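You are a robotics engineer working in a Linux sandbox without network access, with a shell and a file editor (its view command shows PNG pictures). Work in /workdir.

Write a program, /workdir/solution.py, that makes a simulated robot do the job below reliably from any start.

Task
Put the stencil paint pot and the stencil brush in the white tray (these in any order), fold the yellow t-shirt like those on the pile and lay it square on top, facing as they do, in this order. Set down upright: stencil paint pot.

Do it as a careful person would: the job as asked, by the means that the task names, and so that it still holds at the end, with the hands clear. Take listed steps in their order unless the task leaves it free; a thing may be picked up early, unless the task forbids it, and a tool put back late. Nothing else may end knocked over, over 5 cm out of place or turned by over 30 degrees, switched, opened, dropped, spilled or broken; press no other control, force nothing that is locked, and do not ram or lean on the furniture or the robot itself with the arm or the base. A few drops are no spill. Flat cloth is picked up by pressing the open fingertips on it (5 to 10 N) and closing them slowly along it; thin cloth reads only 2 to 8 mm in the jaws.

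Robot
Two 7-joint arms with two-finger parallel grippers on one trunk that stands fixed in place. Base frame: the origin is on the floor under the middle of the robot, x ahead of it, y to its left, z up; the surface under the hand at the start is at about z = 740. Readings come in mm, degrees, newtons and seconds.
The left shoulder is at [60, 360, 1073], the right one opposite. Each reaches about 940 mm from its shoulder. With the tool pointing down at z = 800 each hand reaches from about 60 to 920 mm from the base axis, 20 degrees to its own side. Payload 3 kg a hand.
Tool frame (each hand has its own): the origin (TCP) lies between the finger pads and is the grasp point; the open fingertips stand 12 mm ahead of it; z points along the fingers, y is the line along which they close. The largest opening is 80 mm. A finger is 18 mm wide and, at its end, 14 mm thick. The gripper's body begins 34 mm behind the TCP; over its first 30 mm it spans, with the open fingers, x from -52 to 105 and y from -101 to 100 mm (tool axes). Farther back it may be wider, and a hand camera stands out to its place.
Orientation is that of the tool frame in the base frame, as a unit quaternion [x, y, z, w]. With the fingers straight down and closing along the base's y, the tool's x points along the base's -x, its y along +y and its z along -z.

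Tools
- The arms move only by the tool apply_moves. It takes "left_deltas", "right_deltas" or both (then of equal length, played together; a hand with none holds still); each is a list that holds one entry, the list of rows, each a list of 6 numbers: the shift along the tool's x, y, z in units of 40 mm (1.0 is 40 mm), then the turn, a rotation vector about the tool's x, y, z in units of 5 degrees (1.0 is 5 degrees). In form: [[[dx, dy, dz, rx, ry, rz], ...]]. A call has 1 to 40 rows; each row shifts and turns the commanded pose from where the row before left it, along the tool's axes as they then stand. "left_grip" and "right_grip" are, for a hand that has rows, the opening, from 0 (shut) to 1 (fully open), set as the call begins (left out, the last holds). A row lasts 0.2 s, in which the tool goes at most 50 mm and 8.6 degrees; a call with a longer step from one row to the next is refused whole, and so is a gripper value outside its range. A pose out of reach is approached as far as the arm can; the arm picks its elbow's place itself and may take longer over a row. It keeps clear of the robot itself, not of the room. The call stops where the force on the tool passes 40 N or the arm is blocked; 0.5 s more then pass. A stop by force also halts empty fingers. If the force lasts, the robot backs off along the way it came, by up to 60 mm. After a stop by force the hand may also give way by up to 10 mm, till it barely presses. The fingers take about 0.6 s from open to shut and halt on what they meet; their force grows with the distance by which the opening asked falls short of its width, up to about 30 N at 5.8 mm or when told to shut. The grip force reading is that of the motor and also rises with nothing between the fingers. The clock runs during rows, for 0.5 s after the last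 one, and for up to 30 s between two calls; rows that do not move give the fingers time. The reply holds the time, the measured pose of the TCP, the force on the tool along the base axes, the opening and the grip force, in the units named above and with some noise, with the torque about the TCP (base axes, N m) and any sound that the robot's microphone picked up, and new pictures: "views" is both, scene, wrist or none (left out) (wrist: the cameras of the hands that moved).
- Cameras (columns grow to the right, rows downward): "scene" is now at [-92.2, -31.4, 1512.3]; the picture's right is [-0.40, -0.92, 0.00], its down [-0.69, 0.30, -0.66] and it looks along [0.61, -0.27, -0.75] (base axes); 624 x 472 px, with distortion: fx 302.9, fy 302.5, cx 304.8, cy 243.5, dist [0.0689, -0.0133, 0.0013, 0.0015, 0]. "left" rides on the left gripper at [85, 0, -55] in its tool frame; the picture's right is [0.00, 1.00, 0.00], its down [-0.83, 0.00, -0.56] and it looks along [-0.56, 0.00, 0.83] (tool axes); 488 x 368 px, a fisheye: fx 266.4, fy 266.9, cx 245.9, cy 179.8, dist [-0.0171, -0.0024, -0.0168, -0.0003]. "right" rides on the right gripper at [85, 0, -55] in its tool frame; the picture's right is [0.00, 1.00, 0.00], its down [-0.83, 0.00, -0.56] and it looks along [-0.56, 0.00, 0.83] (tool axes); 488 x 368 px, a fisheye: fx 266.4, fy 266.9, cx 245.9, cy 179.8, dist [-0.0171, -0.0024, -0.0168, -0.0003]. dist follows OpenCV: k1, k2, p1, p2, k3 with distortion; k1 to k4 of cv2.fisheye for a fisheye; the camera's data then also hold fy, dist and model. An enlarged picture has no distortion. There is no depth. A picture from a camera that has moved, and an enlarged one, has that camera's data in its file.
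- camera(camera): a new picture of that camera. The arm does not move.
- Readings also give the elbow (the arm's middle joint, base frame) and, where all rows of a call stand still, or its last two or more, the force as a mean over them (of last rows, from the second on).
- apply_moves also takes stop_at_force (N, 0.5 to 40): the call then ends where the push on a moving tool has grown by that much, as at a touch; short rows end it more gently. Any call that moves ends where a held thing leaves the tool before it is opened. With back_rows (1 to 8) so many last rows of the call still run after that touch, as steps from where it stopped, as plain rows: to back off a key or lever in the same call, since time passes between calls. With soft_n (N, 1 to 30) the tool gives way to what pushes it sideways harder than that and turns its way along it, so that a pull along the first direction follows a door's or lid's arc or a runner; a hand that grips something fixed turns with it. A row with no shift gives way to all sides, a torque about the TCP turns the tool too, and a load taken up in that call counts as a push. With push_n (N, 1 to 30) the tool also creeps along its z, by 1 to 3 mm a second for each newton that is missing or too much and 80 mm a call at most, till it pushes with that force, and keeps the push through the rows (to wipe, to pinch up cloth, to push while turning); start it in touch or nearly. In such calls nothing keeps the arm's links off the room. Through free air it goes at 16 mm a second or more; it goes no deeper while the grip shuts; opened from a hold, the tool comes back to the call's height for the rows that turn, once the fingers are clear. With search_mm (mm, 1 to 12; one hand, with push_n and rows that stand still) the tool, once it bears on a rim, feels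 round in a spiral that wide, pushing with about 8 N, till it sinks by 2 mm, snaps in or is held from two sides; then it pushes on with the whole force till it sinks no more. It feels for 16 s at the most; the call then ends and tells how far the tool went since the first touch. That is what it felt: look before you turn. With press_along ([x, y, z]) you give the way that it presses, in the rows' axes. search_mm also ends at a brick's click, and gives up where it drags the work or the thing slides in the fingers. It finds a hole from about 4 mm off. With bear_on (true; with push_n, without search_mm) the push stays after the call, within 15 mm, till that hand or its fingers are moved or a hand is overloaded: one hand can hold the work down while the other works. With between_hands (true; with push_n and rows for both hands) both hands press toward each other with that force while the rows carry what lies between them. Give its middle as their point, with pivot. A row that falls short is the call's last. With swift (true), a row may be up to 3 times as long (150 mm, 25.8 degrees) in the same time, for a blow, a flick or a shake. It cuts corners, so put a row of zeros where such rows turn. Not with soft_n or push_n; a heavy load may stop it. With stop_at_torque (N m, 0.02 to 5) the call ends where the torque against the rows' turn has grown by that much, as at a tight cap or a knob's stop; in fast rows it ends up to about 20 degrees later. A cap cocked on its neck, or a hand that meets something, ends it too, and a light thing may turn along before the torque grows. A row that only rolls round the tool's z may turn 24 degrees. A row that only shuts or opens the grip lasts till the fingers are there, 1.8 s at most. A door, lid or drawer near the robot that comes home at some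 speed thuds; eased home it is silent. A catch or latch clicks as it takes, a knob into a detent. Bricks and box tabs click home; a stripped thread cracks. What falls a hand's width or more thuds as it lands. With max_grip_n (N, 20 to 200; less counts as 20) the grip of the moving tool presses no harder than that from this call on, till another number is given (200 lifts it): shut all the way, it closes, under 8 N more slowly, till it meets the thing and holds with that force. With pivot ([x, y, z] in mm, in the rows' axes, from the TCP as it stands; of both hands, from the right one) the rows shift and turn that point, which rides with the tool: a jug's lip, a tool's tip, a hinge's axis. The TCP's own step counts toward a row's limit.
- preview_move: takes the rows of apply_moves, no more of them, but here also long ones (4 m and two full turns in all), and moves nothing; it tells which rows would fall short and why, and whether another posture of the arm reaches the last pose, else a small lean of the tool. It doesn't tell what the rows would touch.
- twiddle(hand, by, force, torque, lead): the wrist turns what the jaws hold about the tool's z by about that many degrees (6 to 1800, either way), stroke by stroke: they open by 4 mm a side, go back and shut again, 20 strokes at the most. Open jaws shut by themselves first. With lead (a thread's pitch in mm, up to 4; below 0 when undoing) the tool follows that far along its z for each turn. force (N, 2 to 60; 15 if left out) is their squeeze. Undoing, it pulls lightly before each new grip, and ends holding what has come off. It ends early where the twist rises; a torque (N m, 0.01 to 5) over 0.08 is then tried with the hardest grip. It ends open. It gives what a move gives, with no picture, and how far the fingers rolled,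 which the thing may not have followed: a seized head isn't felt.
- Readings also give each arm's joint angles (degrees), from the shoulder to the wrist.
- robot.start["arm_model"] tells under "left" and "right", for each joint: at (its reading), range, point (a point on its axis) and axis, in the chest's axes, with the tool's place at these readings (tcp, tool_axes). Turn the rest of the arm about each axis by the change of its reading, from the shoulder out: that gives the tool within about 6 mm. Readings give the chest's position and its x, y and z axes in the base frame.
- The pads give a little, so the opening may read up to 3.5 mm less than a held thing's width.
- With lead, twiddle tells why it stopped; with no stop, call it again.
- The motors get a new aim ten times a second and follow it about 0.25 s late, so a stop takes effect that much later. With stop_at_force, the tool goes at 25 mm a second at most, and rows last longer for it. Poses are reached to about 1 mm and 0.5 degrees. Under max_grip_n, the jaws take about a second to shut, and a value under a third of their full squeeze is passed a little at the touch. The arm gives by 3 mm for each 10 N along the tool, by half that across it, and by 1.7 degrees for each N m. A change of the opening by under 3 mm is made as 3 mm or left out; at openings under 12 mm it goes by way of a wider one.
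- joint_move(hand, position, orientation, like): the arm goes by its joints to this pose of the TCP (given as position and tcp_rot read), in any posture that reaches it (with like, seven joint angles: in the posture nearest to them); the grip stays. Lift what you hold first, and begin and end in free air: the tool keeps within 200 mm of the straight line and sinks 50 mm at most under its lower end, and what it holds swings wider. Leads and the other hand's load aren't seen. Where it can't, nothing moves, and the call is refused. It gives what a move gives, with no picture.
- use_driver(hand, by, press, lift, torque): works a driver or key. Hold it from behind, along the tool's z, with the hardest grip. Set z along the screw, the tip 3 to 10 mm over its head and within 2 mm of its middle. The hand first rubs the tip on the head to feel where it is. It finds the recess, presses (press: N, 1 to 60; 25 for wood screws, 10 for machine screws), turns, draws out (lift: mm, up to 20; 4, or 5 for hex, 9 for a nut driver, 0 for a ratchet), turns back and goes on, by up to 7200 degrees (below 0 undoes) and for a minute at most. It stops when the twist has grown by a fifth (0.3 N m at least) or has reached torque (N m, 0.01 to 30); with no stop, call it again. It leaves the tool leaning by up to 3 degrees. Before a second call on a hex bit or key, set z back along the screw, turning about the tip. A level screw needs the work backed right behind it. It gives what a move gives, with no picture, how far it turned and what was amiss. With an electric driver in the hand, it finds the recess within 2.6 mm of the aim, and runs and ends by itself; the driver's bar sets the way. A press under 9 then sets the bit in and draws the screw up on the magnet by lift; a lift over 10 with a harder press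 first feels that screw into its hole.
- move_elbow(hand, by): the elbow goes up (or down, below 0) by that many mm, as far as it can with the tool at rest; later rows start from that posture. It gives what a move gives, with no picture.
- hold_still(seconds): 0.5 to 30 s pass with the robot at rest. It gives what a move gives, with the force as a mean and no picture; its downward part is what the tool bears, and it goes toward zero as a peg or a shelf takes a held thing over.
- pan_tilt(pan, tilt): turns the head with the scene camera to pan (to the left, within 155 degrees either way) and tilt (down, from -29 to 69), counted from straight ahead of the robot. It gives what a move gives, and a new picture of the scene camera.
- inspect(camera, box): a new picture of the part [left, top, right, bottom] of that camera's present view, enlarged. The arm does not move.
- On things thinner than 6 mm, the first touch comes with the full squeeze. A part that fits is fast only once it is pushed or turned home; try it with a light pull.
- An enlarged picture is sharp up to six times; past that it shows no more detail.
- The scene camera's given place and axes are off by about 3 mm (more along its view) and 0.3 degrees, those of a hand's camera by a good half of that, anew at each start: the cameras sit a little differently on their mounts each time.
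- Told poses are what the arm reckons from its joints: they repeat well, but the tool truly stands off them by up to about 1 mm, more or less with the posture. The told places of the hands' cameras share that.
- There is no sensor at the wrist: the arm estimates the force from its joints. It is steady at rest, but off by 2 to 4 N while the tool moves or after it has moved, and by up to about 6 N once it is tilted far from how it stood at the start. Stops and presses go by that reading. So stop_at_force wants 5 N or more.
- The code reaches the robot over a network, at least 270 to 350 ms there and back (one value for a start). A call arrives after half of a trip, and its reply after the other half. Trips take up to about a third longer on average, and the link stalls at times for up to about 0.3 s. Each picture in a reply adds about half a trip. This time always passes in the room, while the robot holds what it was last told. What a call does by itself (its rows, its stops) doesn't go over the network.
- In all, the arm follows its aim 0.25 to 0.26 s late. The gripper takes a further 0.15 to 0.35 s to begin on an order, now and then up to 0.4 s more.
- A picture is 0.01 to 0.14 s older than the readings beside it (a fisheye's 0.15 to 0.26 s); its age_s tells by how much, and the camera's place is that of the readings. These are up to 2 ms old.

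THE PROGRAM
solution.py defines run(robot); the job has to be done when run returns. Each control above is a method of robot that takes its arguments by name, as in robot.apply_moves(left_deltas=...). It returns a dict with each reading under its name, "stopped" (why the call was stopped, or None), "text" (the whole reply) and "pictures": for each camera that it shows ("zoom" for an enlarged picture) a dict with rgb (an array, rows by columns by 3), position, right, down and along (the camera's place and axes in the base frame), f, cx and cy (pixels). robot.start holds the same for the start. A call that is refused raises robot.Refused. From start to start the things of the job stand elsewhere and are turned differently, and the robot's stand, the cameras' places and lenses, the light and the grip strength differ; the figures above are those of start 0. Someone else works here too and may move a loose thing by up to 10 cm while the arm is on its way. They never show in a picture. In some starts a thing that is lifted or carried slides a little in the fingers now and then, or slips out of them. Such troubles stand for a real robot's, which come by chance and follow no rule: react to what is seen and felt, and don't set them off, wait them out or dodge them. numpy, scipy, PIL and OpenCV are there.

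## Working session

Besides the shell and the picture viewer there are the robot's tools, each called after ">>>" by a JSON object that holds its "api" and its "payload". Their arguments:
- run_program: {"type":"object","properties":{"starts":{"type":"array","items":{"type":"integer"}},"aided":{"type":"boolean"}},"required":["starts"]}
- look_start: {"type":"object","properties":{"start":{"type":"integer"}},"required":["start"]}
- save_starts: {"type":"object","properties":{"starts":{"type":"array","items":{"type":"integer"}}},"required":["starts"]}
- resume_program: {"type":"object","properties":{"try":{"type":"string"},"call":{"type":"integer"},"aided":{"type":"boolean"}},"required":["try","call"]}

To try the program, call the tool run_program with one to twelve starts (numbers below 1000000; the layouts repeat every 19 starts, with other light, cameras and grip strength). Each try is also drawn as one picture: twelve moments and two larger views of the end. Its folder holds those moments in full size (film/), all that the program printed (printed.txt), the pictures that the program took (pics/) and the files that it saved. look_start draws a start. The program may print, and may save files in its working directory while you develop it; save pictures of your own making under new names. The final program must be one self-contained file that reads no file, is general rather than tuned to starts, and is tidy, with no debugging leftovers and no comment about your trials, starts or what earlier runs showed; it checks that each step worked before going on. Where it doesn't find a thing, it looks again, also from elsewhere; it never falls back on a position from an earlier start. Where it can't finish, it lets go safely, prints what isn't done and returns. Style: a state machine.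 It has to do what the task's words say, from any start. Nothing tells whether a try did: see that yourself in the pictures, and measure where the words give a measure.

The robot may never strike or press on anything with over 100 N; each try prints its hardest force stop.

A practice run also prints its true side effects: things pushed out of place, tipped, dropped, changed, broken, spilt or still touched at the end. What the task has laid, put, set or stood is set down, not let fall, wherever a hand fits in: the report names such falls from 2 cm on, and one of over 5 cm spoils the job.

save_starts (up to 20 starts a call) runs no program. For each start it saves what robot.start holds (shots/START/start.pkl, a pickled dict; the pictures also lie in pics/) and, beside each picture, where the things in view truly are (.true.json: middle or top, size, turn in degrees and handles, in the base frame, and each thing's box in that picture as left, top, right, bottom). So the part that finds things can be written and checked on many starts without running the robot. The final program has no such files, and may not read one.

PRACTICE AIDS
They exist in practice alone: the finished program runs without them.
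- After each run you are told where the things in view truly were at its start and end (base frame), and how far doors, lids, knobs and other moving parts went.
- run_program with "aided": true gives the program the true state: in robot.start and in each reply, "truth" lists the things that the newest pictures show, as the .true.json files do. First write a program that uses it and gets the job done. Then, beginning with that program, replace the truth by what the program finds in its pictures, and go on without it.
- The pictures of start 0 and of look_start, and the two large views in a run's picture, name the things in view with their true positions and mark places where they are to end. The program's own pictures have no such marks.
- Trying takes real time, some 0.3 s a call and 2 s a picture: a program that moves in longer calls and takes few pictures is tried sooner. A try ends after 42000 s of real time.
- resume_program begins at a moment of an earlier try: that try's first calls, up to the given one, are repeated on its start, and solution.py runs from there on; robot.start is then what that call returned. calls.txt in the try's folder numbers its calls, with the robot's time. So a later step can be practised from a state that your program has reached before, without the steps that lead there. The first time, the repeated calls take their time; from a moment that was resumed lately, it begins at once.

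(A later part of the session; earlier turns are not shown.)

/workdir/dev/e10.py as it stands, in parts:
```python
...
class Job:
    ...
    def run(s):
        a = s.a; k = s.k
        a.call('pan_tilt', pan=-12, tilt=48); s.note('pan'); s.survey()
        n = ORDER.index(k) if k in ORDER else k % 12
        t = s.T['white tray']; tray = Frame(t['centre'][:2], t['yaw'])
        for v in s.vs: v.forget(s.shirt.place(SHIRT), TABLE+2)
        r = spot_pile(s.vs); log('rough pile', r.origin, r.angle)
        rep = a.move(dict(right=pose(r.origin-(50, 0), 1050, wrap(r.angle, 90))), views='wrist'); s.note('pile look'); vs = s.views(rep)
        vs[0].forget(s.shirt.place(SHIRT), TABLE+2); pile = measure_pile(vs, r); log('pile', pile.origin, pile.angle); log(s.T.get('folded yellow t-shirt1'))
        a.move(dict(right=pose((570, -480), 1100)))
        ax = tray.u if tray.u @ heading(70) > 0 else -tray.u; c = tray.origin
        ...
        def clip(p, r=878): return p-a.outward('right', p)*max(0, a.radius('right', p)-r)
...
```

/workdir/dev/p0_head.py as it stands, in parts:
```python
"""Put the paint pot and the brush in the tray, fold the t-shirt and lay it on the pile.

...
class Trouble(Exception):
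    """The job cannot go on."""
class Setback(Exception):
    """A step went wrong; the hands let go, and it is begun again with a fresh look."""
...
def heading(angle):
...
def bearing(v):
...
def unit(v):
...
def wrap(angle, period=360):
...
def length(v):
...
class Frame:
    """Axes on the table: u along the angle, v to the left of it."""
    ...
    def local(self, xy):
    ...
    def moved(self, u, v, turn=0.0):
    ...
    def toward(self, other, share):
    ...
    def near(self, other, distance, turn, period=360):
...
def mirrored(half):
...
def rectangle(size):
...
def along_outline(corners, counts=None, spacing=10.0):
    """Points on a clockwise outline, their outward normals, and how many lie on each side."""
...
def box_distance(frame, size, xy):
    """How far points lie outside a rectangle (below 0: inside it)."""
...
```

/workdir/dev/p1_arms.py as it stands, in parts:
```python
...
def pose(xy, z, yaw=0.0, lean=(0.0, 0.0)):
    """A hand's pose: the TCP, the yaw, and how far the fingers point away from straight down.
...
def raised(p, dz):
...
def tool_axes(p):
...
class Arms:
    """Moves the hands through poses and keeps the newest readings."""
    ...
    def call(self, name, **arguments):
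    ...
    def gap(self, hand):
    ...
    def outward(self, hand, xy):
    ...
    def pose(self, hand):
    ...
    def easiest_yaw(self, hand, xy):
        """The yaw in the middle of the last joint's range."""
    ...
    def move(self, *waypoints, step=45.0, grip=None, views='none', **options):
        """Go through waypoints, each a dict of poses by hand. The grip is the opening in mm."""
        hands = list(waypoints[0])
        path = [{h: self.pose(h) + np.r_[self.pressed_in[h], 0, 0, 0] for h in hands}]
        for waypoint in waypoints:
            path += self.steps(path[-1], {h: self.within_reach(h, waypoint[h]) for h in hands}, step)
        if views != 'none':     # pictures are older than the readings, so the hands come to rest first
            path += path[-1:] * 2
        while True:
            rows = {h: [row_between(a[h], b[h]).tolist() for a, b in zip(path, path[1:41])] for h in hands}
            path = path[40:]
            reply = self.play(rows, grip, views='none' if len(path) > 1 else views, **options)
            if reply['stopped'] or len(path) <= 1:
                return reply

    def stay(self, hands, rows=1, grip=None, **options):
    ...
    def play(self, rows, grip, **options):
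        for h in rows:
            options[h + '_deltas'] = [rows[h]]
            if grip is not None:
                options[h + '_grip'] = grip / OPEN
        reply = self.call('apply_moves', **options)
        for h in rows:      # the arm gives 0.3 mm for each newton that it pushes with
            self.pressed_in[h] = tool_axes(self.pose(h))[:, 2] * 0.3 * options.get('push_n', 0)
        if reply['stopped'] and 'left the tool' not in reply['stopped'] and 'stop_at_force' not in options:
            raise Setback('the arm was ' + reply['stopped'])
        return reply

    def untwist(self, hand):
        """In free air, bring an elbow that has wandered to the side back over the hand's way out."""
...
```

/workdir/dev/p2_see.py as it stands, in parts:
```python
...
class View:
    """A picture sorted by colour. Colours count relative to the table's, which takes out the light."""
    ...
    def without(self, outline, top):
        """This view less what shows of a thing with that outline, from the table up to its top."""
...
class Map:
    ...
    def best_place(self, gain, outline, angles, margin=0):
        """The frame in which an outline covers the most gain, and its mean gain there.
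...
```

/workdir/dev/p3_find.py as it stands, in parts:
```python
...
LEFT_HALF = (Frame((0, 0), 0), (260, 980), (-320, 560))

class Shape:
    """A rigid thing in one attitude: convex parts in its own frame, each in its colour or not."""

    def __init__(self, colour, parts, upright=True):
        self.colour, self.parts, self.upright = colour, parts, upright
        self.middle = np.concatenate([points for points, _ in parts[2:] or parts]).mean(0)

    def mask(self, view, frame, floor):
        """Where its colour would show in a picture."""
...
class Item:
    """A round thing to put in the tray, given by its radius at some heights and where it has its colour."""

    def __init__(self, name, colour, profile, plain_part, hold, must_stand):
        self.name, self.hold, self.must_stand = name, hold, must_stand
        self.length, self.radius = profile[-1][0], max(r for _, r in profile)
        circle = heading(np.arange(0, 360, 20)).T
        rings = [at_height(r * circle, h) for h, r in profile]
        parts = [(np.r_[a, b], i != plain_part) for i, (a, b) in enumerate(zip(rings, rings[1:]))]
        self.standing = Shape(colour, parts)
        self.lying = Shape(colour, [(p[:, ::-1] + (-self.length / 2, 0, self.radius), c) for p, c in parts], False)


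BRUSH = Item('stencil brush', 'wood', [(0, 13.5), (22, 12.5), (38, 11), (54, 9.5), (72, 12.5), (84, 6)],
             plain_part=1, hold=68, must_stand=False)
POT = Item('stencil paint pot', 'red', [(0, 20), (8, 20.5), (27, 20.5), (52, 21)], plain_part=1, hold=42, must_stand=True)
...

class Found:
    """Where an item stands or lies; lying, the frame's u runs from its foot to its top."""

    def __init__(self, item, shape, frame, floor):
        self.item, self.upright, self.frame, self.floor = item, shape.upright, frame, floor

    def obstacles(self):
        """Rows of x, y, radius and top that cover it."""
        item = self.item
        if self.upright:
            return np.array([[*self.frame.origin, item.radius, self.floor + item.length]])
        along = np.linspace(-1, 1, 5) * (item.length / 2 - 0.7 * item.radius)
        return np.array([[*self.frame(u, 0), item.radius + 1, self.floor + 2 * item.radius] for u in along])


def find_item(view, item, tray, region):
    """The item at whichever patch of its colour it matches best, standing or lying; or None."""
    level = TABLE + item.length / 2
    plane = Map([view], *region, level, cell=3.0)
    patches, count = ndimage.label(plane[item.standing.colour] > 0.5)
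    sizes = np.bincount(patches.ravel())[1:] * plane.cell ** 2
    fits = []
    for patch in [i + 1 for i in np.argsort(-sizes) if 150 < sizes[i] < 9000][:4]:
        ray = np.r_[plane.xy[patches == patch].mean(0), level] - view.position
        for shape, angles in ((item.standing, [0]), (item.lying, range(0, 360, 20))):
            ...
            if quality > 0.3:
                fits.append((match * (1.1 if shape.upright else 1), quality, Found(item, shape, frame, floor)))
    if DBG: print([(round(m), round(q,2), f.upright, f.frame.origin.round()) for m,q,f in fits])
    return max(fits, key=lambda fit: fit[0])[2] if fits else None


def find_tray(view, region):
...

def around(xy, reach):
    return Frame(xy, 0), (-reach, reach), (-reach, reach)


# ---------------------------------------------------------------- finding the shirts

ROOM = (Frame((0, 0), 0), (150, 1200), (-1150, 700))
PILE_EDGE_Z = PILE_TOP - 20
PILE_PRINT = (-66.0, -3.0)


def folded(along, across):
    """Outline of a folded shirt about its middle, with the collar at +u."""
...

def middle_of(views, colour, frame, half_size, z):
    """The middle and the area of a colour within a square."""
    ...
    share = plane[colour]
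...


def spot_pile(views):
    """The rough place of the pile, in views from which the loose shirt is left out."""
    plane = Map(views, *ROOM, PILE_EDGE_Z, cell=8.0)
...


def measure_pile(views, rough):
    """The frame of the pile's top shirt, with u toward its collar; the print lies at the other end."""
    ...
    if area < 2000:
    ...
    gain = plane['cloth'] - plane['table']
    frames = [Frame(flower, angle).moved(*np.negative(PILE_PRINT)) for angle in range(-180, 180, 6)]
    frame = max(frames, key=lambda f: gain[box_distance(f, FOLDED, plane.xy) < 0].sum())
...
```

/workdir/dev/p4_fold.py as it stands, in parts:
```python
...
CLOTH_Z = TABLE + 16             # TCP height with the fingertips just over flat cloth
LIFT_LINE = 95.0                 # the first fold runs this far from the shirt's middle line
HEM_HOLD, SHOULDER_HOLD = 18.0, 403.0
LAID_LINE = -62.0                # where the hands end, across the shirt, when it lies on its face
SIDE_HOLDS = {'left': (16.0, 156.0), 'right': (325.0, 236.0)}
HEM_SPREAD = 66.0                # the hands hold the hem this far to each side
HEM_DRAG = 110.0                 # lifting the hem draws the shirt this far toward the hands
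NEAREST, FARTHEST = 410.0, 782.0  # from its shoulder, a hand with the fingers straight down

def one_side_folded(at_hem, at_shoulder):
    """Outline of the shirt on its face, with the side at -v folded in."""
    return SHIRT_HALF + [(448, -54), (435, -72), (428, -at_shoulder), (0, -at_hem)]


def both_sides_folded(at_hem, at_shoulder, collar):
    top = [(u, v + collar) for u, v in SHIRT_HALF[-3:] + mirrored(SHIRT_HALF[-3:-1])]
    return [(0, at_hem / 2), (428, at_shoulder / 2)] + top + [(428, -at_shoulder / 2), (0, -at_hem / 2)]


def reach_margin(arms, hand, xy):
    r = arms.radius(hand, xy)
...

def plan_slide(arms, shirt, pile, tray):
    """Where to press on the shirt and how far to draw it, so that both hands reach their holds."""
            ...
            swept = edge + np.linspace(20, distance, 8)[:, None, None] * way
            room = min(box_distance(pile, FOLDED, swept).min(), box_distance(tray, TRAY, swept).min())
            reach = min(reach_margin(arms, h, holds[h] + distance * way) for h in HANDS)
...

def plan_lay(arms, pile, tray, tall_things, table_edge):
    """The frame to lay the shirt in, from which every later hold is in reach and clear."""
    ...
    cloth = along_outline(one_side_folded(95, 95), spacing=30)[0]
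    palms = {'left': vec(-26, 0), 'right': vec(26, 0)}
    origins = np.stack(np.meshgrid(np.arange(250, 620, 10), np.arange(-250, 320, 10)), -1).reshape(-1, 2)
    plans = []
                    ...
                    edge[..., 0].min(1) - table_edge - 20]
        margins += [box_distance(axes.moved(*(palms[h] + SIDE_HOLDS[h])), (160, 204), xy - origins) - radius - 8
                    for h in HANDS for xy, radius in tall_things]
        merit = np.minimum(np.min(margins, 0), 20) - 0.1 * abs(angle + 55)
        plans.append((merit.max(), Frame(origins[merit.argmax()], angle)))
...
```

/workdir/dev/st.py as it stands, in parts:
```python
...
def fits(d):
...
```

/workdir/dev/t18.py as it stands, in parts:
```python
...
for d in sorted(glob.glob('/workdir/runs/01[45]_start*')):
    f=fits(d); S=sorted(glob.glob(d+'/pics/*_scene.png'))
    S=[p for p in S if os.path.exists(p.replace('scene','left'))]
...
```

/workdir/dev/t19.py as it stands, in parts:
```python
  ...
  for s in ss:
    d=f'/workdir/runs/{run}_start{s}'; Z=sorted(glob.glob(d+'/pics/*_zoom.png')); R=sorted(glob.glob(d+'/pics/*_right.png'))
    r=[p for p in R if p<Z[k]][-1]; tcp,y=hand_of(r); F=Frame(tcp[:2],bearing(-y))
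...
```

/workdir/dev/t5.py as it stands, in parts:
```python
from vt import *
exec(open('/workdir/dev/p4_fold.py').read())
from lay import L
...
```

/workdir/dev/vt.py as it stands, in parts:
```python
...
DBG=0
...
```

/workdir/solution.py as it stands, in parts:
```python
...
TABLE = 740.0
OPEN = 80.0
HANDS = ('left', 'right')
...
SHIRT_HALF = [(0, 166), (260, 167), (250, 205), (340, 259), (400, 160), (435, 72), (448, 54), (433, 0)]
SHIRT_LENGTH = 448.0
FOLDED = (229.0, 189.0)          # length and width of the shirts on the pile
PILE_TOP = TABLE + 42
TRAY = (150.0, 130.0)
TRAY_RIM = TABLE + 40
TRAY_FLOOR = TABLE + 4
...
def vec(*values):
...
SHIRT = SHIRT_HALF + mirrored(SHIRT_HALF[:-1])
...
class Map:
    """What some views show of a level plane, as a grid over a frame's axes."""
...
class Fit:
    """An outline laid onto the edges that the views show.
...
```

```bash
cd /workdir/dev; python3 - <<'E'
s=open('p3_find.py').read()
s=s.replace("    if DBG: print([(round(m), round(q,2), f.upright, f.frame.origin.round()) for m,q,f in fits])\n","")
s=s.replace("fits.append((match * (1.1 if shape.upright else 1), quality, Found(item, shape, frame, floor)))","fits.append((match * (1.1 if shape.upright else 1), Found(item, shape.upright, frame, floor)))")
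s=s.replace("key=lambda fit: fit[0])[2] if fits","key=lambda fit: fit[0])[1] if fits")
a=s.index('class Found:'); b=s.index('def find_item(')
s=s[:a]+'''class Found:
    """Where an item stands or lies; lying, the frame's u runs from its foot to its top."""

    def __init__(self, item, upright, frame, floor):
        self.item, self.upright, self.frame, self.floor = item, upright, frame, floor
        self.top = floor + (item.length if upright else 2 * item.radius)
        self.hold = floor + (item.hold if upright else max(item.radius + 2, 19))
        self.extent = [0.0] if upright else np.linspace(-1, 1, 5) * (item.length / 2 - 0.7 * item.radius)

    def obstacles(self):
        """Rows of x, y, radius and top that cover it."""
        return np.array([[*self.frame(u, 0), self.item.radius, self.top] for u in self.extent])

    def as_wanted(self, tray):
        return box_distance(tray, TRAY, self.frame.origin) < -12 and (self.upright or not self.item.must_stand)


'''+s[b:]
s=s.replace('''def around(xy, reach):
    return Frame(xy, 0), (-reach, reach), (-reach, reach)
''','''def find_table_edge(view):
    """How far ahead the table begins."""
    plane = Map([view], Frame((0, 0), 0), (100, 450), (-200, 330), TABLE, cell=5.0)
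    table = plane['table'] > 0.5
    return np.median(plane.u[table.argmax(0), 0][table.any(0)]) if table.any() else None
''')
s=s.replace('''class Shape:''','''def around(xy, reach):
    return Frame(xy, 0), (-reach, reach), (-reach, reach)


def first_found(results):
    return next((result for result in results if result is not None), None)


class Shape:''')
s=s.replace("ROOM = (Frame((0, 0), 0), (150, 1200), (-1150, 700))","ROOM = (Frame((0, 0), 0), (200, 1150), (-1100, 500))")
s=s.replace('''PILE_PRINT = (-66.0, -3.0)
''','''PRINT_ON_PILE = (-66.0, -3.0)    # the flower, from the middle of a folded shirt
PRINT_ON_SHIRT = (264.0, 0.0)    # the flower, from the hem of the flat shirt
''').replace('np.negative(PILE_PRINT)','np.negative(PRINT_ON_PILE)')
s=s.replace('''def middle_of(''','''def one_side_folded(at_hem, at_shoulder):
    """Outline of the shirt on its face, with the side at -v folded in."""
    return SHIRT_HALF + [(448, -54), (435, -72), (428, -at_shoulder), (0, -at_hem)]


def both_sides_folded(at_hem, at_shoulder, along):
    top = [(u + along - SHIRT_LENGTH, v) for u, v in [(428, at_shoulder / 2)] + SHIRT_HALF[-3:]]
    return [(0, at_hem / 2)] + top + mirrored(top[:-1]) + [(0, -at_hem / 2)]


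def middle_of(''')
s=s.replace('''def spot_pile(''','''def find_shirt(views):
    """The frame of the shirt, if it lies flat."""
    plane = Map(views, *ROOM, TABLE + 2, cell=6.0)
    rough, _ = plane.best_place(plane['cloth'] - plane['table'], SHIRT, range(-180, 180, 6))
    fit = Fit(views, 'cloth', TABLE + 2, rough, lambda: SHIRT)
    return fit.frame if fit.agreement > 0.6 else None


def find_folded(views, expected):
    """The fit of the folded shirt on the table, near where it is expected; or None."""
    plane = Map(views, *around(expected.origin, 260), TABLE + 14)
    angles = expected.angle + np.arange(-60, 61, 4)
    rough, _ = plane.best_place(plane['cloth'] - plane['table'], folded(*FOLDED), angles, margin=2)
    fit = Fit(views, 'cloth', TABLE + 14, rough, folded, FOLDED, reaches=(25, 12, 12))
    return fit if fit.agreement > 0.55 else None


def spot_pile(''')
open('p3_find.py','w').write(s)

s=open('p4_fold.py').read()
a=s.index('def one_side_folded'); b=s.index('def reach_margin')
s=s[:a]+s[b:]
s='''

# ---------------------------------------------------------------- planning for the tray

CARRY_HEIGHT = 55.0              # of an item's foot over the table: clear of the tray's rim


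def tray_walls(tray):
    return np.array([[x, y, 4.0, TRAY_RIM] for x, y in along_outline(tray.place(rectangle(np.subtract(TRAY, 8))))[0]])


def room_for(part, size, bottom, xy, obstacles):
    """How far a box, placed at each xy, stays from the obstacles that reach up to its bottom."""
    obstacles = obstacles[obstacles[:, 3] > bottom - 2]
    distances = box_distance(part, size, obstacles[:, :2] - np.asarray(xy)[..., None, :]) - obstacles[:, 2]
    return distances.min(-1, initial=99.0)


def hand_room(xy, z, yaw, opening, obstacles):
    """How far the open fingers and the body of a hand that points down stay from the obstacles."""
    hand = Frame((0, 0), yaw)
    parts = [(hand.moved(0, side * (opening / 2 + 8)), (18, 16), z - 12) for side in (1, -1)]
    parts.append((hand.moved(-26, 0), (157, 202), z + 34))
    return np.min([room_for(*part, xy, obstacles) for part in parts], 0)


def plan_grip(arms, found, obstacles):
    """The yaw and the opening to take an item with, and the room that leaves."""
    xy, width = found.frame.origin, 2 * found.item.radius
    easiest = arms.easiest_yaw('left', xy)
    if found.upright:
        yaws = easiest + np.arange(-120, 121, 15)
    else:
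        yaws = [easiest + wrap(found.frame.angle + 180 - easiest, 360 if found.item.must_stand else 180)]
    plans = [(hand_room(xy, found.hold, yaw, width + spare, obstacles), yaw, width + spare)
             for yaw in yaws for spare in (34, 22, 12)]
    room, yaw, opening = max(plans, key=lambda p: min(p[0], 8) + 0.1 * p[2] - 0.01 * abs(p[1] - easiest))
    return yaw, opening, room


def plan_spot(arms, held, tray, others):
    """Where in the tray to set an item, and the hand's yaw: with room to let go, and for the next item."""
    spots = tray(*np.meshgrid(np.arange(-48, 49, 4), np.arange(-36, 37, 4))).reshape(-1, 2)
    obstacles = np.r_[tray_walls(tray), others]
    z = held.hold - held.floor + TRAY_FLOOR
    easiest = arms.easiest_yaw('left', tray.origin)
    is_first = not (box_distance(tray, TRAY, others[:, :2]) < 0).any()
    liking = 0.1 * (spots - tray.origin) @ heading(80) * is_first - 0.3 * np.maximum(arms.radius('left', spots) - 785, 0)
    plans = []
    for yaw in easiest + np.arange(-135, 136, 15):
        body = room_for(Frame((0, 0), yaw), (2 * held.extent[-1], 0), TRAY_FLOOR, spots, obstacles) - held.item.radius
        room = np.minimum(body, hand_room(spots, z, yaw, 2 * held.item.radius + 12, obstacles))
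        merit = np.minimum(room, 12) + liking - 0.01 * abs(yaw - easiest)
        plans.append((merit.max(), spots[merit.argmax()], yaw))
    return max(plans, key=lambda plan: plan[0])[1:]


def plan_way(arms, start, spot, radius, obstacles):
    """A point to carry an item by, so that it passes clear of what stands taller than it is carried."""
    points = np.r_[[(start + spot) / 2], spot + 110 * heading(np.arange(0, 360, 15)).T]
    shares = np.linspace(0, 1, 25)[:, None, None]
    path = np.r_[start + shares * (points - start), points + shares * (spot - points)]
    room = room_for(Frame((0, 0), 0), (0, 0), TABLE + CARRY_HEIGHT - 15, path, obstacles) - radius
    detour = length(points - start) + length(spot - points) + 5 * np.maximum(arms.radius('left', points) - 800, 0)
    return points[np.argmax(np.minimum(room, 30).sum(0) - 0.05 * detour + 10 * np.minimum(room.min(0), 10))]

'''+s
s=s.replace("HEM_SPREAD = 66.0 ","HEM_SPREAD = 70.0 ").replace("HEM_DRAG = 110.0","HEM_DRAG = 118.0")
s=s.replace("def plan_slide(arms, shirt, pile, tray):","def plan_slide(arms, shirt, pile, tray, table_edge):")
s=s.replace("room = min(box_distance(pile, FOLDED, swept).min(), box_distance(tray, TRAY, swept).min())","room = min(box_distance(pile, FOLDED, swept).min(), box_distance(tray, TRAY, swept).min(),\n                       swept[..., 0].min() - table_edge + 25)")
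s=s.replace("tall_things, table_edge","obstacles, table_edge")
a=s.index("        margins += [box_distance(axes.moved(*(palms"); b=s.index("        merit = np.minimum(np.min(margins")
s=s[:a]+'''        margins += [hand_room(origins + axes(*SIDE_HOLDS[h]), CLOTH_Z, angle + turn, 42, obstacles) - 8
                    for h, turn in (('left', 0), ('right', 180))]
'''+s[b:]
s=s.replace("    palms = {'left': vec(-26, 0), 'right': vec(26, 0)}\n","")
s+='''

# ---------------------------------------------------------------- planning the way onto the pile

EDGE_INSET = 12.0                # the hand holds the folded shirt this far inside its lower edge
ROLL = 215.0                     # turned over, that edge has come this far beyond the collar
TOW_LEAD = 165.0                 # the hand runs this far ahead of where the drawn shirt bears on the table
TOW_REACH = 878.0
# The hand's way and heading in the pile's frame: in over its far left corner, then square along it.
ONTO_PILE = [(147, 70, -97), (138, 20, -101), (122, -25, -109), (95, -45, -121), (65, -45, -140),
             (30, -27, -160), (-30, -4, -176), (-70, 0, -180), (-96, 0, -180)]


def plan_tow(arms, shirt, along, pile, tray, table_edge):
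    """The frame from which to turn the folded shirt over, and the hand's frames from there to the pile.

    The shirt trails the hand like a cart, so its own way is an arc that ends square to the pile's left side.
    """
    def reachable(xy, limit=TOW_REACH):
        return xy - arms.outward('right', xy) * max(0, arms.radius('right', xy) - limit)

    last = reachable(pile(165, 285), TOW_REACH - 18)
    last = Frame(last, bearing(reachable(pile(150, 120)) - last))
    plans = []
    for radius in (200, 300, 450):
        for turn in range(-30, 95, 5):
            side = radius if turn >= 0 else -radius
            arc = [last.moved(0, -side, t).moved(0, side) for t in np.linspace(turn, 0, 2 + abs(turn) * radius // 1000)]
            hand = [frame.moved(TOW_LEAD, 0) for frame in arc]
            for straight in (0, 60, 120):
                start = hand[0].moved(-straight - ROLL - along / 2 - 8, 0)
                swept = np.r_[along_outline(start.moved(130, 0).place(rectangle((along + 260, 190))), spacing=30)[0],
                              [frame(0, 100) for frame in hand]]
                margin = min(0, box_distance(tray, TRAY, swept).min() - 25, swept[:, 0].min() - table_edge,
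                             reach_margin(arms, 'right', start(vec(0, -along / 2), 0)).min(),
                             TOW_REACH + 2 - max(arms.radius('right', frame.origin) for frame in hand))
                effort = 0.03 * length(start.origin - shirt.origin) + 0.1 * abs(start.angle - shirt.angle)
                plans.append((3 * margin - effort - 60 * abs(turn) / radius, start, hand))
    _, start, hand = max(plans, key=lambda plan: plan[0])
    return start, hand[1:] + [Frame(reachable(pile(u, v)), pile.angle + turn) for u, v, turn in ONTO_PILE]
'''
open('p4_fold.py','w').write(s)
E
cat > p5_job.py <<'E'


# ---------------------------------------------------------------- the job

# Head pan and the places of the left and the right hand, from which to look over the table.
LOOKOUTS = [(-12, (540, 210), (570, -480)), (5, (440, 330), (470, -640)), (-30, (620, 0), (640, -330))]
LEFT_PARKED = pose((520, 330), 1050, -85, (0, -20))
PINCH_PUSH, SLIDE_PUSH = 7.0, 6.0
MOST_SETBACKS, MOST_VISITS = 10, 8


class Job:
    """The state machine: each state is a method that does one step, checks it and returns the next state."""

    def __init__(self, robot):
        self.arms = Arms(robot)
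        self.to_do = ['put the stencil brush in the tray', 'put the stencil paint pot in the tray',
                      'fold the t-shirt', 'lay the t-shirt square on the pile']
        self.begin_again = self.look_around      # the state to take up after a setback
        self.holding = set()
        self.surveyed = None
        self.found, self.waiting = {}, [BRUSH, POT]

    def run(self):
        state, visits, setbacks = self.look_around, {}, 0
        while state:
            visits[state] = visits.get(state, 0) + 1
            try:
                if setbacks > MOST_SETBACKS or visits[state] > MOST_VISITS:
                    raise Trouble('too many attempts to ' + state.__name__.replace('_', ' '))
                state = state()
            except (Setback, self.arms.robot.Refused) as setback:
                print('Setback:', setback)
                self.let_go()
                state, setbacks = self.begin_again, setbacks + 1
            except Trouble as trouble:
                print('Stopping:', trouble)
                self.let_go()
                break
        print('Not done: ' + '; '.join(self.to_do) if self.to_do else 'Done.')

    def let_go(self):
        """Lower whatever the hands hold until it rests, open them and lift them clear."""
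        arms = self.arms
        try:
            holding = [h for h in self.holding if arms.gap(h) > 1]
            if holding:
                arms.move({h: raised(arms.pose(h), CLOTH_Z + 10 - arms.pose(h)[2]) for h in holding}, stop_at_force=7)
            for h in self.holding:
                arms.stay([h], grip=min(arms.gap(h) + 22, OPEN))
            self.holding = set()
            arms.move({h: raised(arms.pose(h), max(0, TABLE + 200 - arms.pose(h)[2])) for h in HANDS})
        except (Setback, arms.robot.Refused) as setback:
            print('Could not lift the hands clear:', setback)

    # -------- looking

    @staticmethod
    def views(reply, *cameras):
        return [View(reply['pictures'][camera], on_hand=camera != 'scene') for camera in cameras]

    def survey(self, pan, left, right):
        """The views of the left hand, the head and the right hand from a lookout."""
        arms = self.arms
        if not self.surveyed or self.surveyed[0] != (pan, arms.state['t']):
            if abs(arms.state['head pan, tilt'][0] - pan) > 2:
                arms.call('pan_tilt', pan=pan, tilt=48)
            reply = arms.move(dict(left=pose(left, 1100), right=pose(right, 1100)), grip=45, views='both')
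            self.surveyed = (pan, arms.state['t']), self.views(reply, 'left', 'scene', 'right')
        return self.surveyed[1]

    def search(self, name, find):
        """What a function finds in the views from the first lookout that shows it."""
        found = first_found(find(self.survey(*lookout)) for lookout in LOOKOUTS)
        if found is None:
            raise Trouble(name + ' was not found')
        return found

    def look_down(self, hand, xy, z, yaw=None, **options):
        """The view of a hand that stands over a place, a little short of it."""
        yaw = self.arms.easiest_yaw(hand, xy) if yaw is None else yaw
        above = pose(xy - 0.2 * (z - TABLE - 100) * heading(yaw), z, yaw)
        view, = self.views(self.arms.move({hand: above}, views='wrist', **options), hand)
        self.arms.untwist(hand)
        return view

    def without_print(self, view):
        return view.without(self.shirt.moved(*PRINT_ON_SHIRT).place(rectangle((130, 130))), TABLE + 6)

    def search_item(self, item):
        self.found[item] = self.search('the ' + item.name, lambda views: first_found(
            find_item(self.without_print(view), item, self.tray, LEFT_HALF) for view in views[:2]))

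    def look_at_pile(self, rough, shirt_outline):
        """The pile's frame as seen from above it, or None."""
        if rough is None:
            return None
        view = self.look_down('right', rough.origin, 1050, grip=OPEN)
        return measure_pile([view.without(shirt_outline, TABLE + 35)], rough)

    def search_pile(self, shirt_outline):
        return self.search('the pile', lambda views: self.look_at_pile(
            spot_pile([view.without(shirt_outline, TABLE + 35) for view in views]), shirt_outline))

    def look_around(self):
        self.shirt = self.search('the t-shirt', find_shirt)
        self.table_edge = self.search("the table's edge", lambda views: find_table_edge(views[1]))
        self.tray = self.search('the tray', lambda views: first_found(find_tray(view, LEFT_HALF) for view in views[:2]))
        for item in self.waiting:
            self.search_item(item)
        return self.pick_up

    # -------- the pot and the brush

    def others(self, item):
        return np.concatenate([found.obstacles() for other, found in self.found.items() if other is not item])

    def look_for_item(self):
        item = self.waiting[0]
        self.search_item(item)
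        return self.pick_up

    def home_in(self, item):
        """Bring the left hand close over an item, following it until two looks agree."""
        arms, found, z = self.arms, self.found[item], TABLE + 160
        for _ in range(8):
            yaw, opening, room = plan_grip(arms, found, np.r_[tray_walls(self.tray), self.others(item)])
            over = pose(found.frame.origin, z, yaw)
            rise = raised(arms.pose('left'), max(0, z - arms.pose('left')[2]))
            view, = self.views(arms.move(dict(left=rise), dict(left=over), grip=opening, views='wrist'), 'left')
            seen = find_item(self.without_print(view), item, self.tray, around(found.frame.origin, 160))
            if seen is None:
                raise Setback(f'the {item.name} is no longer where it was seen')
            self.found[item] = seen
            turn = 999 if seen.upright else 12
            if seen.upright != found.upright or not seen.frame.near(found.frame, 20, turn):
                z = TABLE + 160
            elif z < TABLE + 160 and seen.frame.near(found.frame, 5, turn):
                return pose(seen.frame.origin, seen.hold, yaw), room
            else:
                z = seen.top + 35
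            found = seen
        raise Setback(f'the {item.name} does not stay in place')

    def pick_up(self):
        arms, item = self.arms, self.waiting[0]
        self.begin_again = self.look_for_item
        grip, room = self.home_in(item)
        if room < 0 and self.found[item].as_wanted(self.tray):
            return self.check_tray
        arms.move(dict(left=raised(grip, self.found[item].top + 35 - grip[2])))
        if arms.move(dict(left=grip), stop_at_force=8)['stopped']:
            raise Setback(f'the fingers met something on their way down to the {item.name}')
        self.holding = {'left'}
        arms.stay(['left'], grip=0)
        if abs(arms.gap('left') - 2 * item.radius) > 10:
            raise Setback(f'the fingers missed the {item.name}')
        self.gripped = arms.pose('left')
        return self.stand_up if item.must_stand and not self.found[item].upright else self.put_in_tray

    def carry(self, *poses, **options):
        """Move the left hand with its item, which has to stay in the fingers."""
        reply = self.arms.move(*[dict(left=p) for p in poses], **options)
        if self.arms.gap('left') < self.waiting[0].radius or 'left the tool' in (reply['stopped'] or ''):
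            raise Setback(f'the {self.waiting[0].name} slipped from the fingers')
        return reply

    def set_down(self, lowest):
        """Lower the item until it touches, let go of it and lift the hand."""
        arms = self.arms
        self.carry(lowest, stop_at_force=6)
        if arms.pose('left')[2] > lowest[2] + 30:
            raise Setback(f'the {self.waiting[0].name} met something on its way down')
        arms.stay(['left'], grip=2 * self.waiting[0].radius + 12)
        self.holding = set()

    def stand_up(self):
        """Tip a lying pot most of the way up on a free piece of table; let go, it settles on its foot."""
        arms, item = self.arms, self.waiting[0]
        places = self.gripped[:2] + np.stack(np.meshgrid(*[np.arange(-200, 201, 20)] * 2), -1).reshape(-1, 2)
        yaw = bearing(arms.outward('left', self.gripped[:2])) - 90
        room = room_for(Frame((0, 0), yaw).moved(90, 0), (260, 210), TABLE, places,
                        np.r_[tray_walls(self.tray), self.others(item)])
        merit = np.minimum(room, 20) + np.minimum(reach_margin(arms, 'left', places) - 60, 0) \
            - 0.1 * length(places - self.gripped[:2]) - 0.5 * np.maximum(places[:, 1] - 300, 0)
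        place, lean = places[merit.argmax()], -62 * heading(yaw)
        self.carry(raised(self.gripped, 70), pose(place, self.gripped[2] + 70, yaw), pose(place, TABLE + 70, yaw, lean))
        self.set_down(pose(place, TABLE + 25, yaw, lean))
        p = arms.pose('left')
        arms.move(dict(left=p - np.r_[50 * tool_axes(p)[:, 2], 0, 0, 0]), dict(left=pose(place, TABLE + 180, yaw)), step=25)
        self.found[item] = Found(item, True, Frame(place, 0), TABLE)
        return self.pick_up

    def follow_tray(self, seen):
        """Take over a new measure of the tray; what stands in it has gone along."""
        old, self.tray = self.tray, Frame(seen.origin, self.tray.angle + wrap(seen.angle - self.tray.angle, 180))
        if not self.tray.near(old, 12, 8):
            for found in self.found.values():
                if found.floor == TRAY_FLOOR:
                    found.frame = self.tray.moved(*old.local(found.frame.origin), found.frame.angle - old.angle)

    def put_in_tray(self):
        arms, item = self.arms, self.waiting[0]
        held = self.found[item]
        z = self.gripped[2] - held.floor + TABLE + CARRY_HEIGHT
        lean = Frame((0, 0), self.gripped[3]).local(self.gripped[4:])       # kept, so that the item stays level
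        for _ in range(3):
            spot, yaw = plan_spot(arms, held, self.tray, self.others(item))
            start = arms.pose('left')
            by = plan_way(arms, start[:2], spot, item.radius, self.others(item))
            over = pose(spot, z, yaw, Frame((0, 0), yaw).place(lean))
            reply = self.carry(raised(start, z - start[2]), np.r_[by, z, (start[3:] + over[3:]) / 2], over,
                               step=35, views='wrist')
            seen = find_tray(*self.views(reply, 'left'), around(self.tray.origin, 240))
            if seen is None or seen.near(self.tray, 14, 8, period=90):
                break
            self.follow_tray(seen)
        self.set_down(raised(over, TRAY_FLOOR - 6 - TABLE - CARRY_HEIGHT))
        self.found[item] = Found(item, held.upright, Frame(spot, yaw), TRAY_FLOOR)
        return self.check_tray

    def check_tray(self):
        arms, item = self.arms, self.waiting[0]
        p = arms.pose('left')
        arms.move(dict(left=raised(p, TABLE + 150 - p[2])))
        view = self.without_print(self.look_down('left', self.tray.origin, TABLE + 200, grip=OPEN))
        self.follow_tray(find_tray(view, around(self.tray.origin, 200)) or self.tray)
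        seen = find_item(view, item, self.tray, around(self.tray.origin, 130))
        if seen is None or not seen.as_wanted(self.tray):
            raise Setback(f'the {item.name} is not in the tray as it should be')
        self.found[item] = seen
        self.waiting.pop(0)
        self.to_do.pop(0)
        return self.pick_up if self.waiting else self.prepare_fold

    # -------- handling cloth

    def pinch(self, hands, opening):
        """Press the open fingertips on the cloth and close them along it, again where they come up empty."""
        arms = self.arms
        self.holding = set(hands)
        for attempt in range(3):
            if attempt:
                arms.move({h: raised(arms.pose(h), 6) for h in hands}, grip=opening + 8 * attempt)
            arms.stay(hands, 4 if attempt else 3, push_n=PINCH_PUSH)
            arms.stay(hands, 4, grip=0, push_n=PINCH_PUSH)
            hands = [h for h in hands if arms.gap(h) < 1]
            if not hands:
                return
        raise Setback('the fingers caught no cloth')

    def draw(self, *waypoints, **options):
        """Move the hands with the cloth, which has to stay in the fingers."""
        while True:
            reply = self.arms.move(*waypoints, **options)
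            if min(self.arms.gap(h) for h in self.holding) < 1:
                raise Setback('the cloth slipped from the fingers')
            if not reply['stopped']:
                return reply
            passed = np.argmin([sum(length(self.arms.pose(h)[:3] - p[:3]) for h, p in w.items()) for w in waypoints])
            waypoints = waypoints[min(passed + 1, len(waypoints) - 1):]

    def release(self, opening):
        self.arms.stay(sorted(self.holding), grip=opening)
        self.holding = set()

    def slide(self, poses, opening):
        """Press the open right hand on the cloth and slide it through poses."""
        arms = self.arms
        arms.move(dict(right=raised(poses[0], 100)), dict(right=poses[0]), grip=opening)
        arms.stay(['right'], 4, push_n=SLIDE_PUSH)
        sink = arms.pose('right')[2] - 0.3 * SLIDE_PUSH - poses[0][2]
        arms.move(*[dict(right=raised(p, sink)) for p in poses[1:]], step=18, push_n=SLIDE_PUSH)
        arms.move(dict(right=raised(arms.pose('right'), 80)))

    def look_along(self, frame, *way_there):
        """The views of both hands from the two ends of the shirt."""
        over = dict(left=pose(frame(50, 0), 1020, frame.angle), right=pose(frame(390, 0), 1020, frame.angle + 180))
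        views = self.views(self.arms.move(*way_there, over, views='wrist'), *HANDS)
        return [view.without(self.pile.place(rectangle(FOLDED)), PILE_TOP) for view in views]

    # -------- folding

    def prepare_fold(self):
        self.begin_again = self.prepare_fold
        self.shirt = self.search('the t-shirt, lying flat,', find_shirt)
        self.pile = self.search_pile(self.shirt.place(SHIRT))
        self.arms.move(dict(right=pose(self.shirt(200, 0), 1000)))
        return self.draw_nearer

    def draw_nearer(self):
        """Slide the flat shirt toward the robot where a hand would not reach its hold."""
        plan = plan_slide(self.arms, self.shirt, self.pile, self.tray, self.table_edge)
        if plan:
            press, way = plan
            self.slide([pose(xy, CLOTH_Z, self.shirt.angle) for xy in (press, press + way)], opening=60)
            self.shirt = self.search('the t-shirt, lying flat,', find_shirt)
        return self.fold_first_side

    def fold_first_side(self):
        """Lift the shirt by its left fold line and lay it down on its face, with that side under the hands."""
        arms, span = self.arms, SHOULDER_HOLD - HEM_HOLD
        obstacles = np.concatenate([found.obstacles() for found in self.found.values()])
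        laid = plan_lay(arms, self.pile, self.tray, obstacles, self.table_edge)

        def hold(line, z, lean=0):
            return dict(left=pose(line(-span / 2, 0), z, line.angle, lean * line.v),
                        right=pose(line(span / 2, 0), z, line.angle + 180, lean * line.v))

        start, end = self.shirt.moved(HEM_HOLD + span / 2, LIFT_LINE), laid.moved(HEM_HOLD + span / 2, LAID_LINE)
        views = self.views(arms.move(hold(start, 860), grip=45, views='wrist'), *HANDS)
        plane = Map(views, self.shirt, (-60, 500), (-60, 260), TABLE + 2)
        if not lies_as(plane, SHIRT):
            raise Setback('the t-shirt is no longer where it was seen')
        arms.move(hold(start, CLOTH_Z))
        self.pinch(HANDS, 45)
        self.draw(hold(start, 770), hold(start.moved(0, 0, -4), 830), step=32)
        swing = [hold(start.moved(0, 0, -18).toward(end.moved(0, 325), share), 1135) for share in np.linspace(0, 1, 4)]
        self.draw(hold(start.moved(0, 0, -8), 900), *swing, step=32)
        lay = ((320, 1085, 0), (230, 1000, 0), (140, 905, 0), (50, 810, 4), (0, 765, 12))
        self.draw(*[hold(end.moved(0, v), z, lean) for v, z, lean in lay], step=25)
        self.release(25)
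        self.shirt, self.begin_again = laid, self.check_first_side
        arms.move(hold(end.moved(0, -15), 800, 12), hold(end, 880))
        return self.check_first_side

    def check_first_side(self):
        for shift in (50, 0, 100):
            self.seen = self.look_along(self.shirt.moved(0, shift))
            fit = Fit(self.seen, 'cloth', TABLE + 4, self.shirt, one_side_folded, (90, 90))
            if fit.agreement > 0.55:
                self.shirt = fit.frame
                self.fold_line = dict(zip(HANDS, np.clip(FOLDED[1] - fit.sizes, 85, 105)))
                self.strip = fit.frame.moved(0, FOLDED[1] / 2 - fit.sizes.mean())
                self.begin_again = self.check_second_side
                return self.fold_second_side
        raise Trouble('the first side of the t-shirt did not fold in')

    def side_edges(self):
        """How far the cloth reaches out on the second side, at the hold of each hand that has some to fold."""
        plane = Map(self.seen, self.shirt, (0, 440), (100, 300), TABLE + 4, cell=2.0)
        cloth = plane['cloth']
        edges = {h: 100 + plane.cell * cloth[np.abs(plane.u[:, 0] - SIDE_HOLDS[h][0]) < 7].sum(1).min() for h in HANDS}
        return {h: edge for h, edge in edges.items() if edge > self.fold_line[h] + 40}

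    def fold_second_side(self):
        """Take the other side by its hem and its sleeve and swing it over onto the back."""
        shirt, edges, opening, bite = self.shirt, self.side_edges(), 42, 28
        if not edges:
            return self.check_second_side

        def swing(angle, dz=0, dv=0):
            poses = {}
            for h, edge in edges.items():
                radius = edge - bite - self.fold_line[h] + opening / 4 - 4
                v = edge - bite + opening / 2 + radius * (np.cos(np.radians(angle)) - 1)
                z = CLOTH_Z + 0.85 * radius * np.sin(np.radians(angle)) + (10 if h == 'left' else 16) * min(1, angle / 90)
                poses[h] = pose(shirt(SIDE_HOLDS[h][0], v + dv), z + dz, shirt.angle + (0 if h == 'left' else 180),
                                12 * shirt.v * max(0, angle / 90 - 1))
            return poses

        self.arms.move(swing(0, 70), swing(0), grip=opening)
        self.pinch(list(edges), opening)
        self.draw(*[swing(angle) for angle in (20, 45, 70, 95, 120, 145, 165, 180)], step=28)
        self.release(25)
        self.arms.move(swing(180, -4, -25), step=13)      # wipes the pinched crease out
        self.arms.move(swing(180, 35, -30), swing(180, 120, -15))
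        return self.check_second_side

    def check_second_side(self):
        for shift in (5, 50, -40):
            self.seen = self.look_along(self.strip.moved(0, shift))
            if self.side_edges():
                return self.fold_second_side
            fit = Fit(self.seen, 'cloth', TABLE + 7, self.strip, both_sides_folded, (185, 185, 445))
            if fit.agreement > 0.6:
                self.strip, self.strip_sizes = fit.frame, fit.sizes
                return self.fold_hem
        raise Trouble('the sides of the t-shirt did not fold to a straight strip')

    def fold_hem(self):
        """Lift the hem, see how far that draws the shirt along, and lay it on the collar's end."""
        arms, strip = self.arms, self.strip
        for h in HANDS:
            arms.untwist(h)

        def hold(u, z, spread=HEM_SPREAD + 2, lean=0):
            return dict(left=pose(strip(u, spread), z, strip.angle - 90, -lean * strip.u),
                        right=pose(strip(u, -spread), z, strip.angle + 90, -lean * strip.u))

        arms.move(dict(left=pose(strip(0, 110), 900, strip.angle - 90), right=pose(strip(200, -80), 900, strip.angle + 90)),
                  hold(6, 840, 78), hold(6, CLOTH_Z + 5, HEM_SPREAD), grip=36)
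        self.pinch(HANDS, 36)
        self.draw(hold(10, 775), hold(10, 815), step=28)
        reply = self.draw(*[hold(u, CLOTH_Z + dz) for u, dz in ((10, 205), (60, 200), (120, 175))], step=28, views='wrist')
        collar_end = both_sides_folded(*self.strip_sizes[:2], SHIRT_LENGTH)[1:-1]
        collar_end = [(280, collar_end[0][1])] + collar_end + [(280, collar_end[-1][1])]
        strip = strip.moved(self.strip_sizes[2] - SHIRT_LENGTH - HEM_DRAG, 0)
        fit = Fit(self.views(reply, *HANDS), 'cloth', TABLE + 7, strip, lambda: collar_end, reaches=(45, 25, 12, 12))
        strip = fit.frame if fit.agreement > 0.4 else strip
        end = SHIRT_LENGTH - 33
        self.draw(hold(end - 95, CLOTH_Z + 140), hold(end - 35, CLOTH_Z + 80, lean=5), hold(end, CLOTH_Z + 24, lean=10), step=28)
        self.release(16)
        self.shirt, self.begin_again = strip.moved(SHIRT_LENGTH - FOLDED[0] / 2, 0), self.check_fold
        arms.move(hold(end + 30, CLOTH_Z + 18, lean=10), step=15)      # wipes the pinched creases out
        arms.move(hold(end + 35, CLOTH_Z + 60, lean=10), hold(end + 15, 880, 78), hold(end - 60, 970, 130))
        for h in HANDS:
            arms.untwist(h)
        arms.move(dict(left=LEFT_PARKED))
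        return self.check_fold

    def look_at_folded(self):
        """Measure the folded shirt on the table."""
        easiest = self.arms.easiest_yaw('right', self.shirt.origin)
        for z, turn in ((1025, 0), (1100, -60), (1100, 60)):
            view = self.look_down('right', self.shirt.origin, z, easiest + turn, grip=OPEN)
            fit = find_folded([view.without(self.pile.place(rectangle(FOLDED)), PILE_TOP)], self.shirt)
            if fit:
                self.shirt, self.size = fit.frame, fit.sizes
                return
        raise Trouble('the folded t-shirt was not found')

    def check_fold(self):
        self.look_at_folded()
        if np.abs(self.size - FOLDED).max() > 40:
            raise Trouble('the t-shirt did not fold to the size of those on the pile')
        self.to_do = self.to_do[-1:]
        outline = self.shirt.place(rectangle(self.size))
        self.pile = self.look_at_pile(self.pile, outline) or self.search_pile(outline)
        self.tow_start, self.tow_way = plan_tow(self.arms, self.shirt, self.size[0], self.pile, self.tray, self.table_edge)
        return self.line_up

    # -------- onto the pile

    def line_up(self):
        """Slide and turn the folded shirt to where its way onto the pile begins."""
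        arms, now, goal = self.arms, self.shirt, self.tow_start
        if now.near(goal, 15, 5):
            return self.turn_over
        way, turn = goal.origin - now.origin, wrap(goal.angle - now.angle)
        beyond_reach = np.clip(arms.radius('right', goal.origin) - 765, 0, 50)
        lead = unit(way) * min(length(way) / 5, 25) - arms.outward('right', goal.origin) * beyond_reach
        press = Frame((0, 0), now.angle + turn / 2).local(lead)
        frames = [now.toward(goal, share) for share in np.linspace(0, 1, 2 + int(abs(turn) / 15))]
        self.slide([pose(frame.place(press), CLOTH_Z + 10, frame.angle) for frame in frames], opening=OPEN)
        self.shirt = goal
        self.look_at_folded()
        return self.line_up

    @staticmethod
    def at_edge(frame, u, z, lean=0):
        """The right hand's pose on the shirt's lower edge, which runs across the frame's u."""
        return dict(right=pose(frame(u, 0), z, frame.angle + 90, lean * frame.u))

    def turn_over(self):
        """Draw the lower edge over the collar in a low arc, which rolls the shirt face up."""
        arms, at = self.arms, self.at_edge
        edge, end = self.shirt.moved(EDGE_INSET - self.size[0] / 2, 0), self.size[0] - EDGE_INSET + ROLL
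        arms.move(at(edge, 0, 850, 6), at(edge, 0, CLOTH_Z + 10, 6), grip=45)
        self.pinch(['right'], 45)
        self.draw(at(edge, 0, 775, 6), at(edge, 15, TABLE + 85), step=25)
        self.begin_again = self.give_up_tow
        arc = ((70, 130, 0), (150, 150, -5), (250, 150, -10), (330, 132, -15), (end, 80, -15))
        reply = self.draw(*[at(edge, u, TABLE + z, lean) for u, z, lean in arc], step=25, views='wrist')
        behind = Map(self.views(reply, 'right'), edge.moved(end, 0), (-180, -160), (-60, 20), TABLE + 10)
        if behind['table'].sum() > behind['cloth'].sum():      # the collar is still tucked under
            self.draw(at(edge, end - 60, TABLE + 175, -10), at(edge, end - 30, TABLE + 150, -10),
                      at(edge, end + 10, TABLE + 80, -15), step=25)
        return self.tow

    def give_up_tow(self):
        raise Trouble('the t-shirt was lost on its way to the pile')

    def tow(self):
        """Draw the shirt over the table and onto the pile, lifting its edge clear of the pile's."""
        arms, at, end = self.arms, self.at_edge, self.tow_way[-1]

        def height(frame):
            to_pile = box_distance(self.pile, FOLDED, frame(-20, np.linspace(-92, 92, 7))).min()
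            return min(np.interp(to_pile, [25, 90], [PILE_TOP + 80, TABLE + 70]),
                       PILE_TOP + np.interp(length(frame.origin - end.origin), [0, 30, 150], [30, 47, 80]))

        self.draw(*[at(frame, 0, height(frame), -15) for frame in self.tow_way], step=28)
        self.release(30)
        self.begin_again = self.check_pile
        arms.move(at(end, 12, PILE_TOP + 70, -10), at(end, 0, 950))
        return self.check_pile

    def check_pile(self):
        view = self.look_down('right', self.pile.origin, 1050, grip=OPEN)
        flower, area = middle_of([view], 'red', self.pile, 170, PILE_TOP + 22)
        outline = Fit([view], 'cloth', PILE_TOP, self.pile, folded, FOLDED, reaches=(35, 20, 12))
        overhang = box_distance(self.pile, FOLDED, outline.frame.place(outline.corners)).max()
        if area < 2000 or length(self.pile.local(flower) - PRINT_ON_PILE) > 25 or overhang > 25:
            raise Trouble('the t-shirt does not lie square on the pile')
        self.to_do.clear()
        return None


def run(robot):
    Job(robot).run()
E
python3 - <<'E'
s=open('/workdir/dev/p3_find.py').read()
s=s.replace('''def find_folded(''','''def lies_as(plane, outline):
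    """Whether cloth and table show on the right sides of an outline in the plane's frame."""
    contour = np.array(outline, 'f4')
    depth = np.vectorize(lambda u, v: cv2.pointPolygonTest(contour, (u, v), True))(plane.u, plane.v)
    wrong = plane['table'][depth > 8].sum() + plane['yellow'][depth < -8].sum()
    return wrong * plane.cell ** 2 < 1500


def find_folded(''')
open('/workdir/dev/p3_find.py','w').write(s)
s=open('/workdir/dev/p4_fold.py').read()
s=s.replace("SIDE_HOLDS = {'left': (16.0, 156.0), 'right': (325.0, 236.0)}","SIDE_HOLDS = {'left': (16.0, 156.0), 'right': (318.0, 230.0)}")
open('/workdir/dev/p4_fold.py','w').write(s)
E
cat > t20.py <<'E'
from st import *
import os
for d in sorted(glob.glob('/workdir/runs/015_start*')):
    f=fits(d); S=sorted(glob.glob(d+'/pics/*_right.png'))
    P=[p for p in S if os.path.exists(p.replace('right','left')) and not os.path.exists(p.replace('right','scene'))][0]
    vs=[view(P),view(P.replace('right','left'))]; out=[]
    for du,dv in ((0,0),(15,0),(0,15),(0,-15),(-15,0)):
        plane = Map(vs, f['shirt'].moved(du,dv), (-60, 500), (-60, 260), TABLE + 2); contour = np.array(SHIRT, 'f4')
        depth = np.vectorize(lambda u, v: cv2.pointPolygonTest(contour, (u, v), True))(plane.u, plane.v)
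        out.append(round((plane['table'][depth > 8].sum() + plane['yellow'][depth < -8].sum())*16))
    S=sorted(glob.glob(d+'/pics/*_scene.png')); p=[p for p in S if os.path.exists(p.replace('scene','right'))][2]
    F=find_shirt([view(p.replace('scene',c)) for c in ('left','scene','right')])
    print(d[-2:],out, F and (f['shirt'].local(F.origin).round(1), round(F.angle-f['shirt'].angle,1)))
E
python3 t20.py
```

```text
76 [103, 2584, 448, 1876, 3823] None
77 [68, 2419, 896, 1245, 3720] (array([ 0., -0.]), 0.0)
78 [0, 2744, 1273, 813, 3489] (array([-0.,  0.]), -0.1)
79 [0, 1499, 1052, 1354, 4817] (array([-0., -0.]), -0.0)
80 [0, 1476, 1488, 1373, 4864] (array([ 0., -0.]), 0.0)
81 [0, 2228, 1223, 996, 3679] (array([-0.1,  0.1]), 0.0)
82 [14, 3315, 448, 1812, 2839] (array([-0. , -0.1]), 0.0)
84 [0, 2312, 527, 1619, 3560] (array([ 0.1, -0. ]), -0.0)
87 [0, 3992, 920, 877, 2741] (array([ 0., -0.]), -0.0)
90 [2, 3738, 775, 1230, 2417] (array([0., 0.]), -0.0)
91 [56, 3214, 755, 1405, 3063] (array([-0., -0.]), -0.0)
94 [29, 1297, 900, 2257, 6207] (array([ 0.1, -0.1]), 0.0)
```

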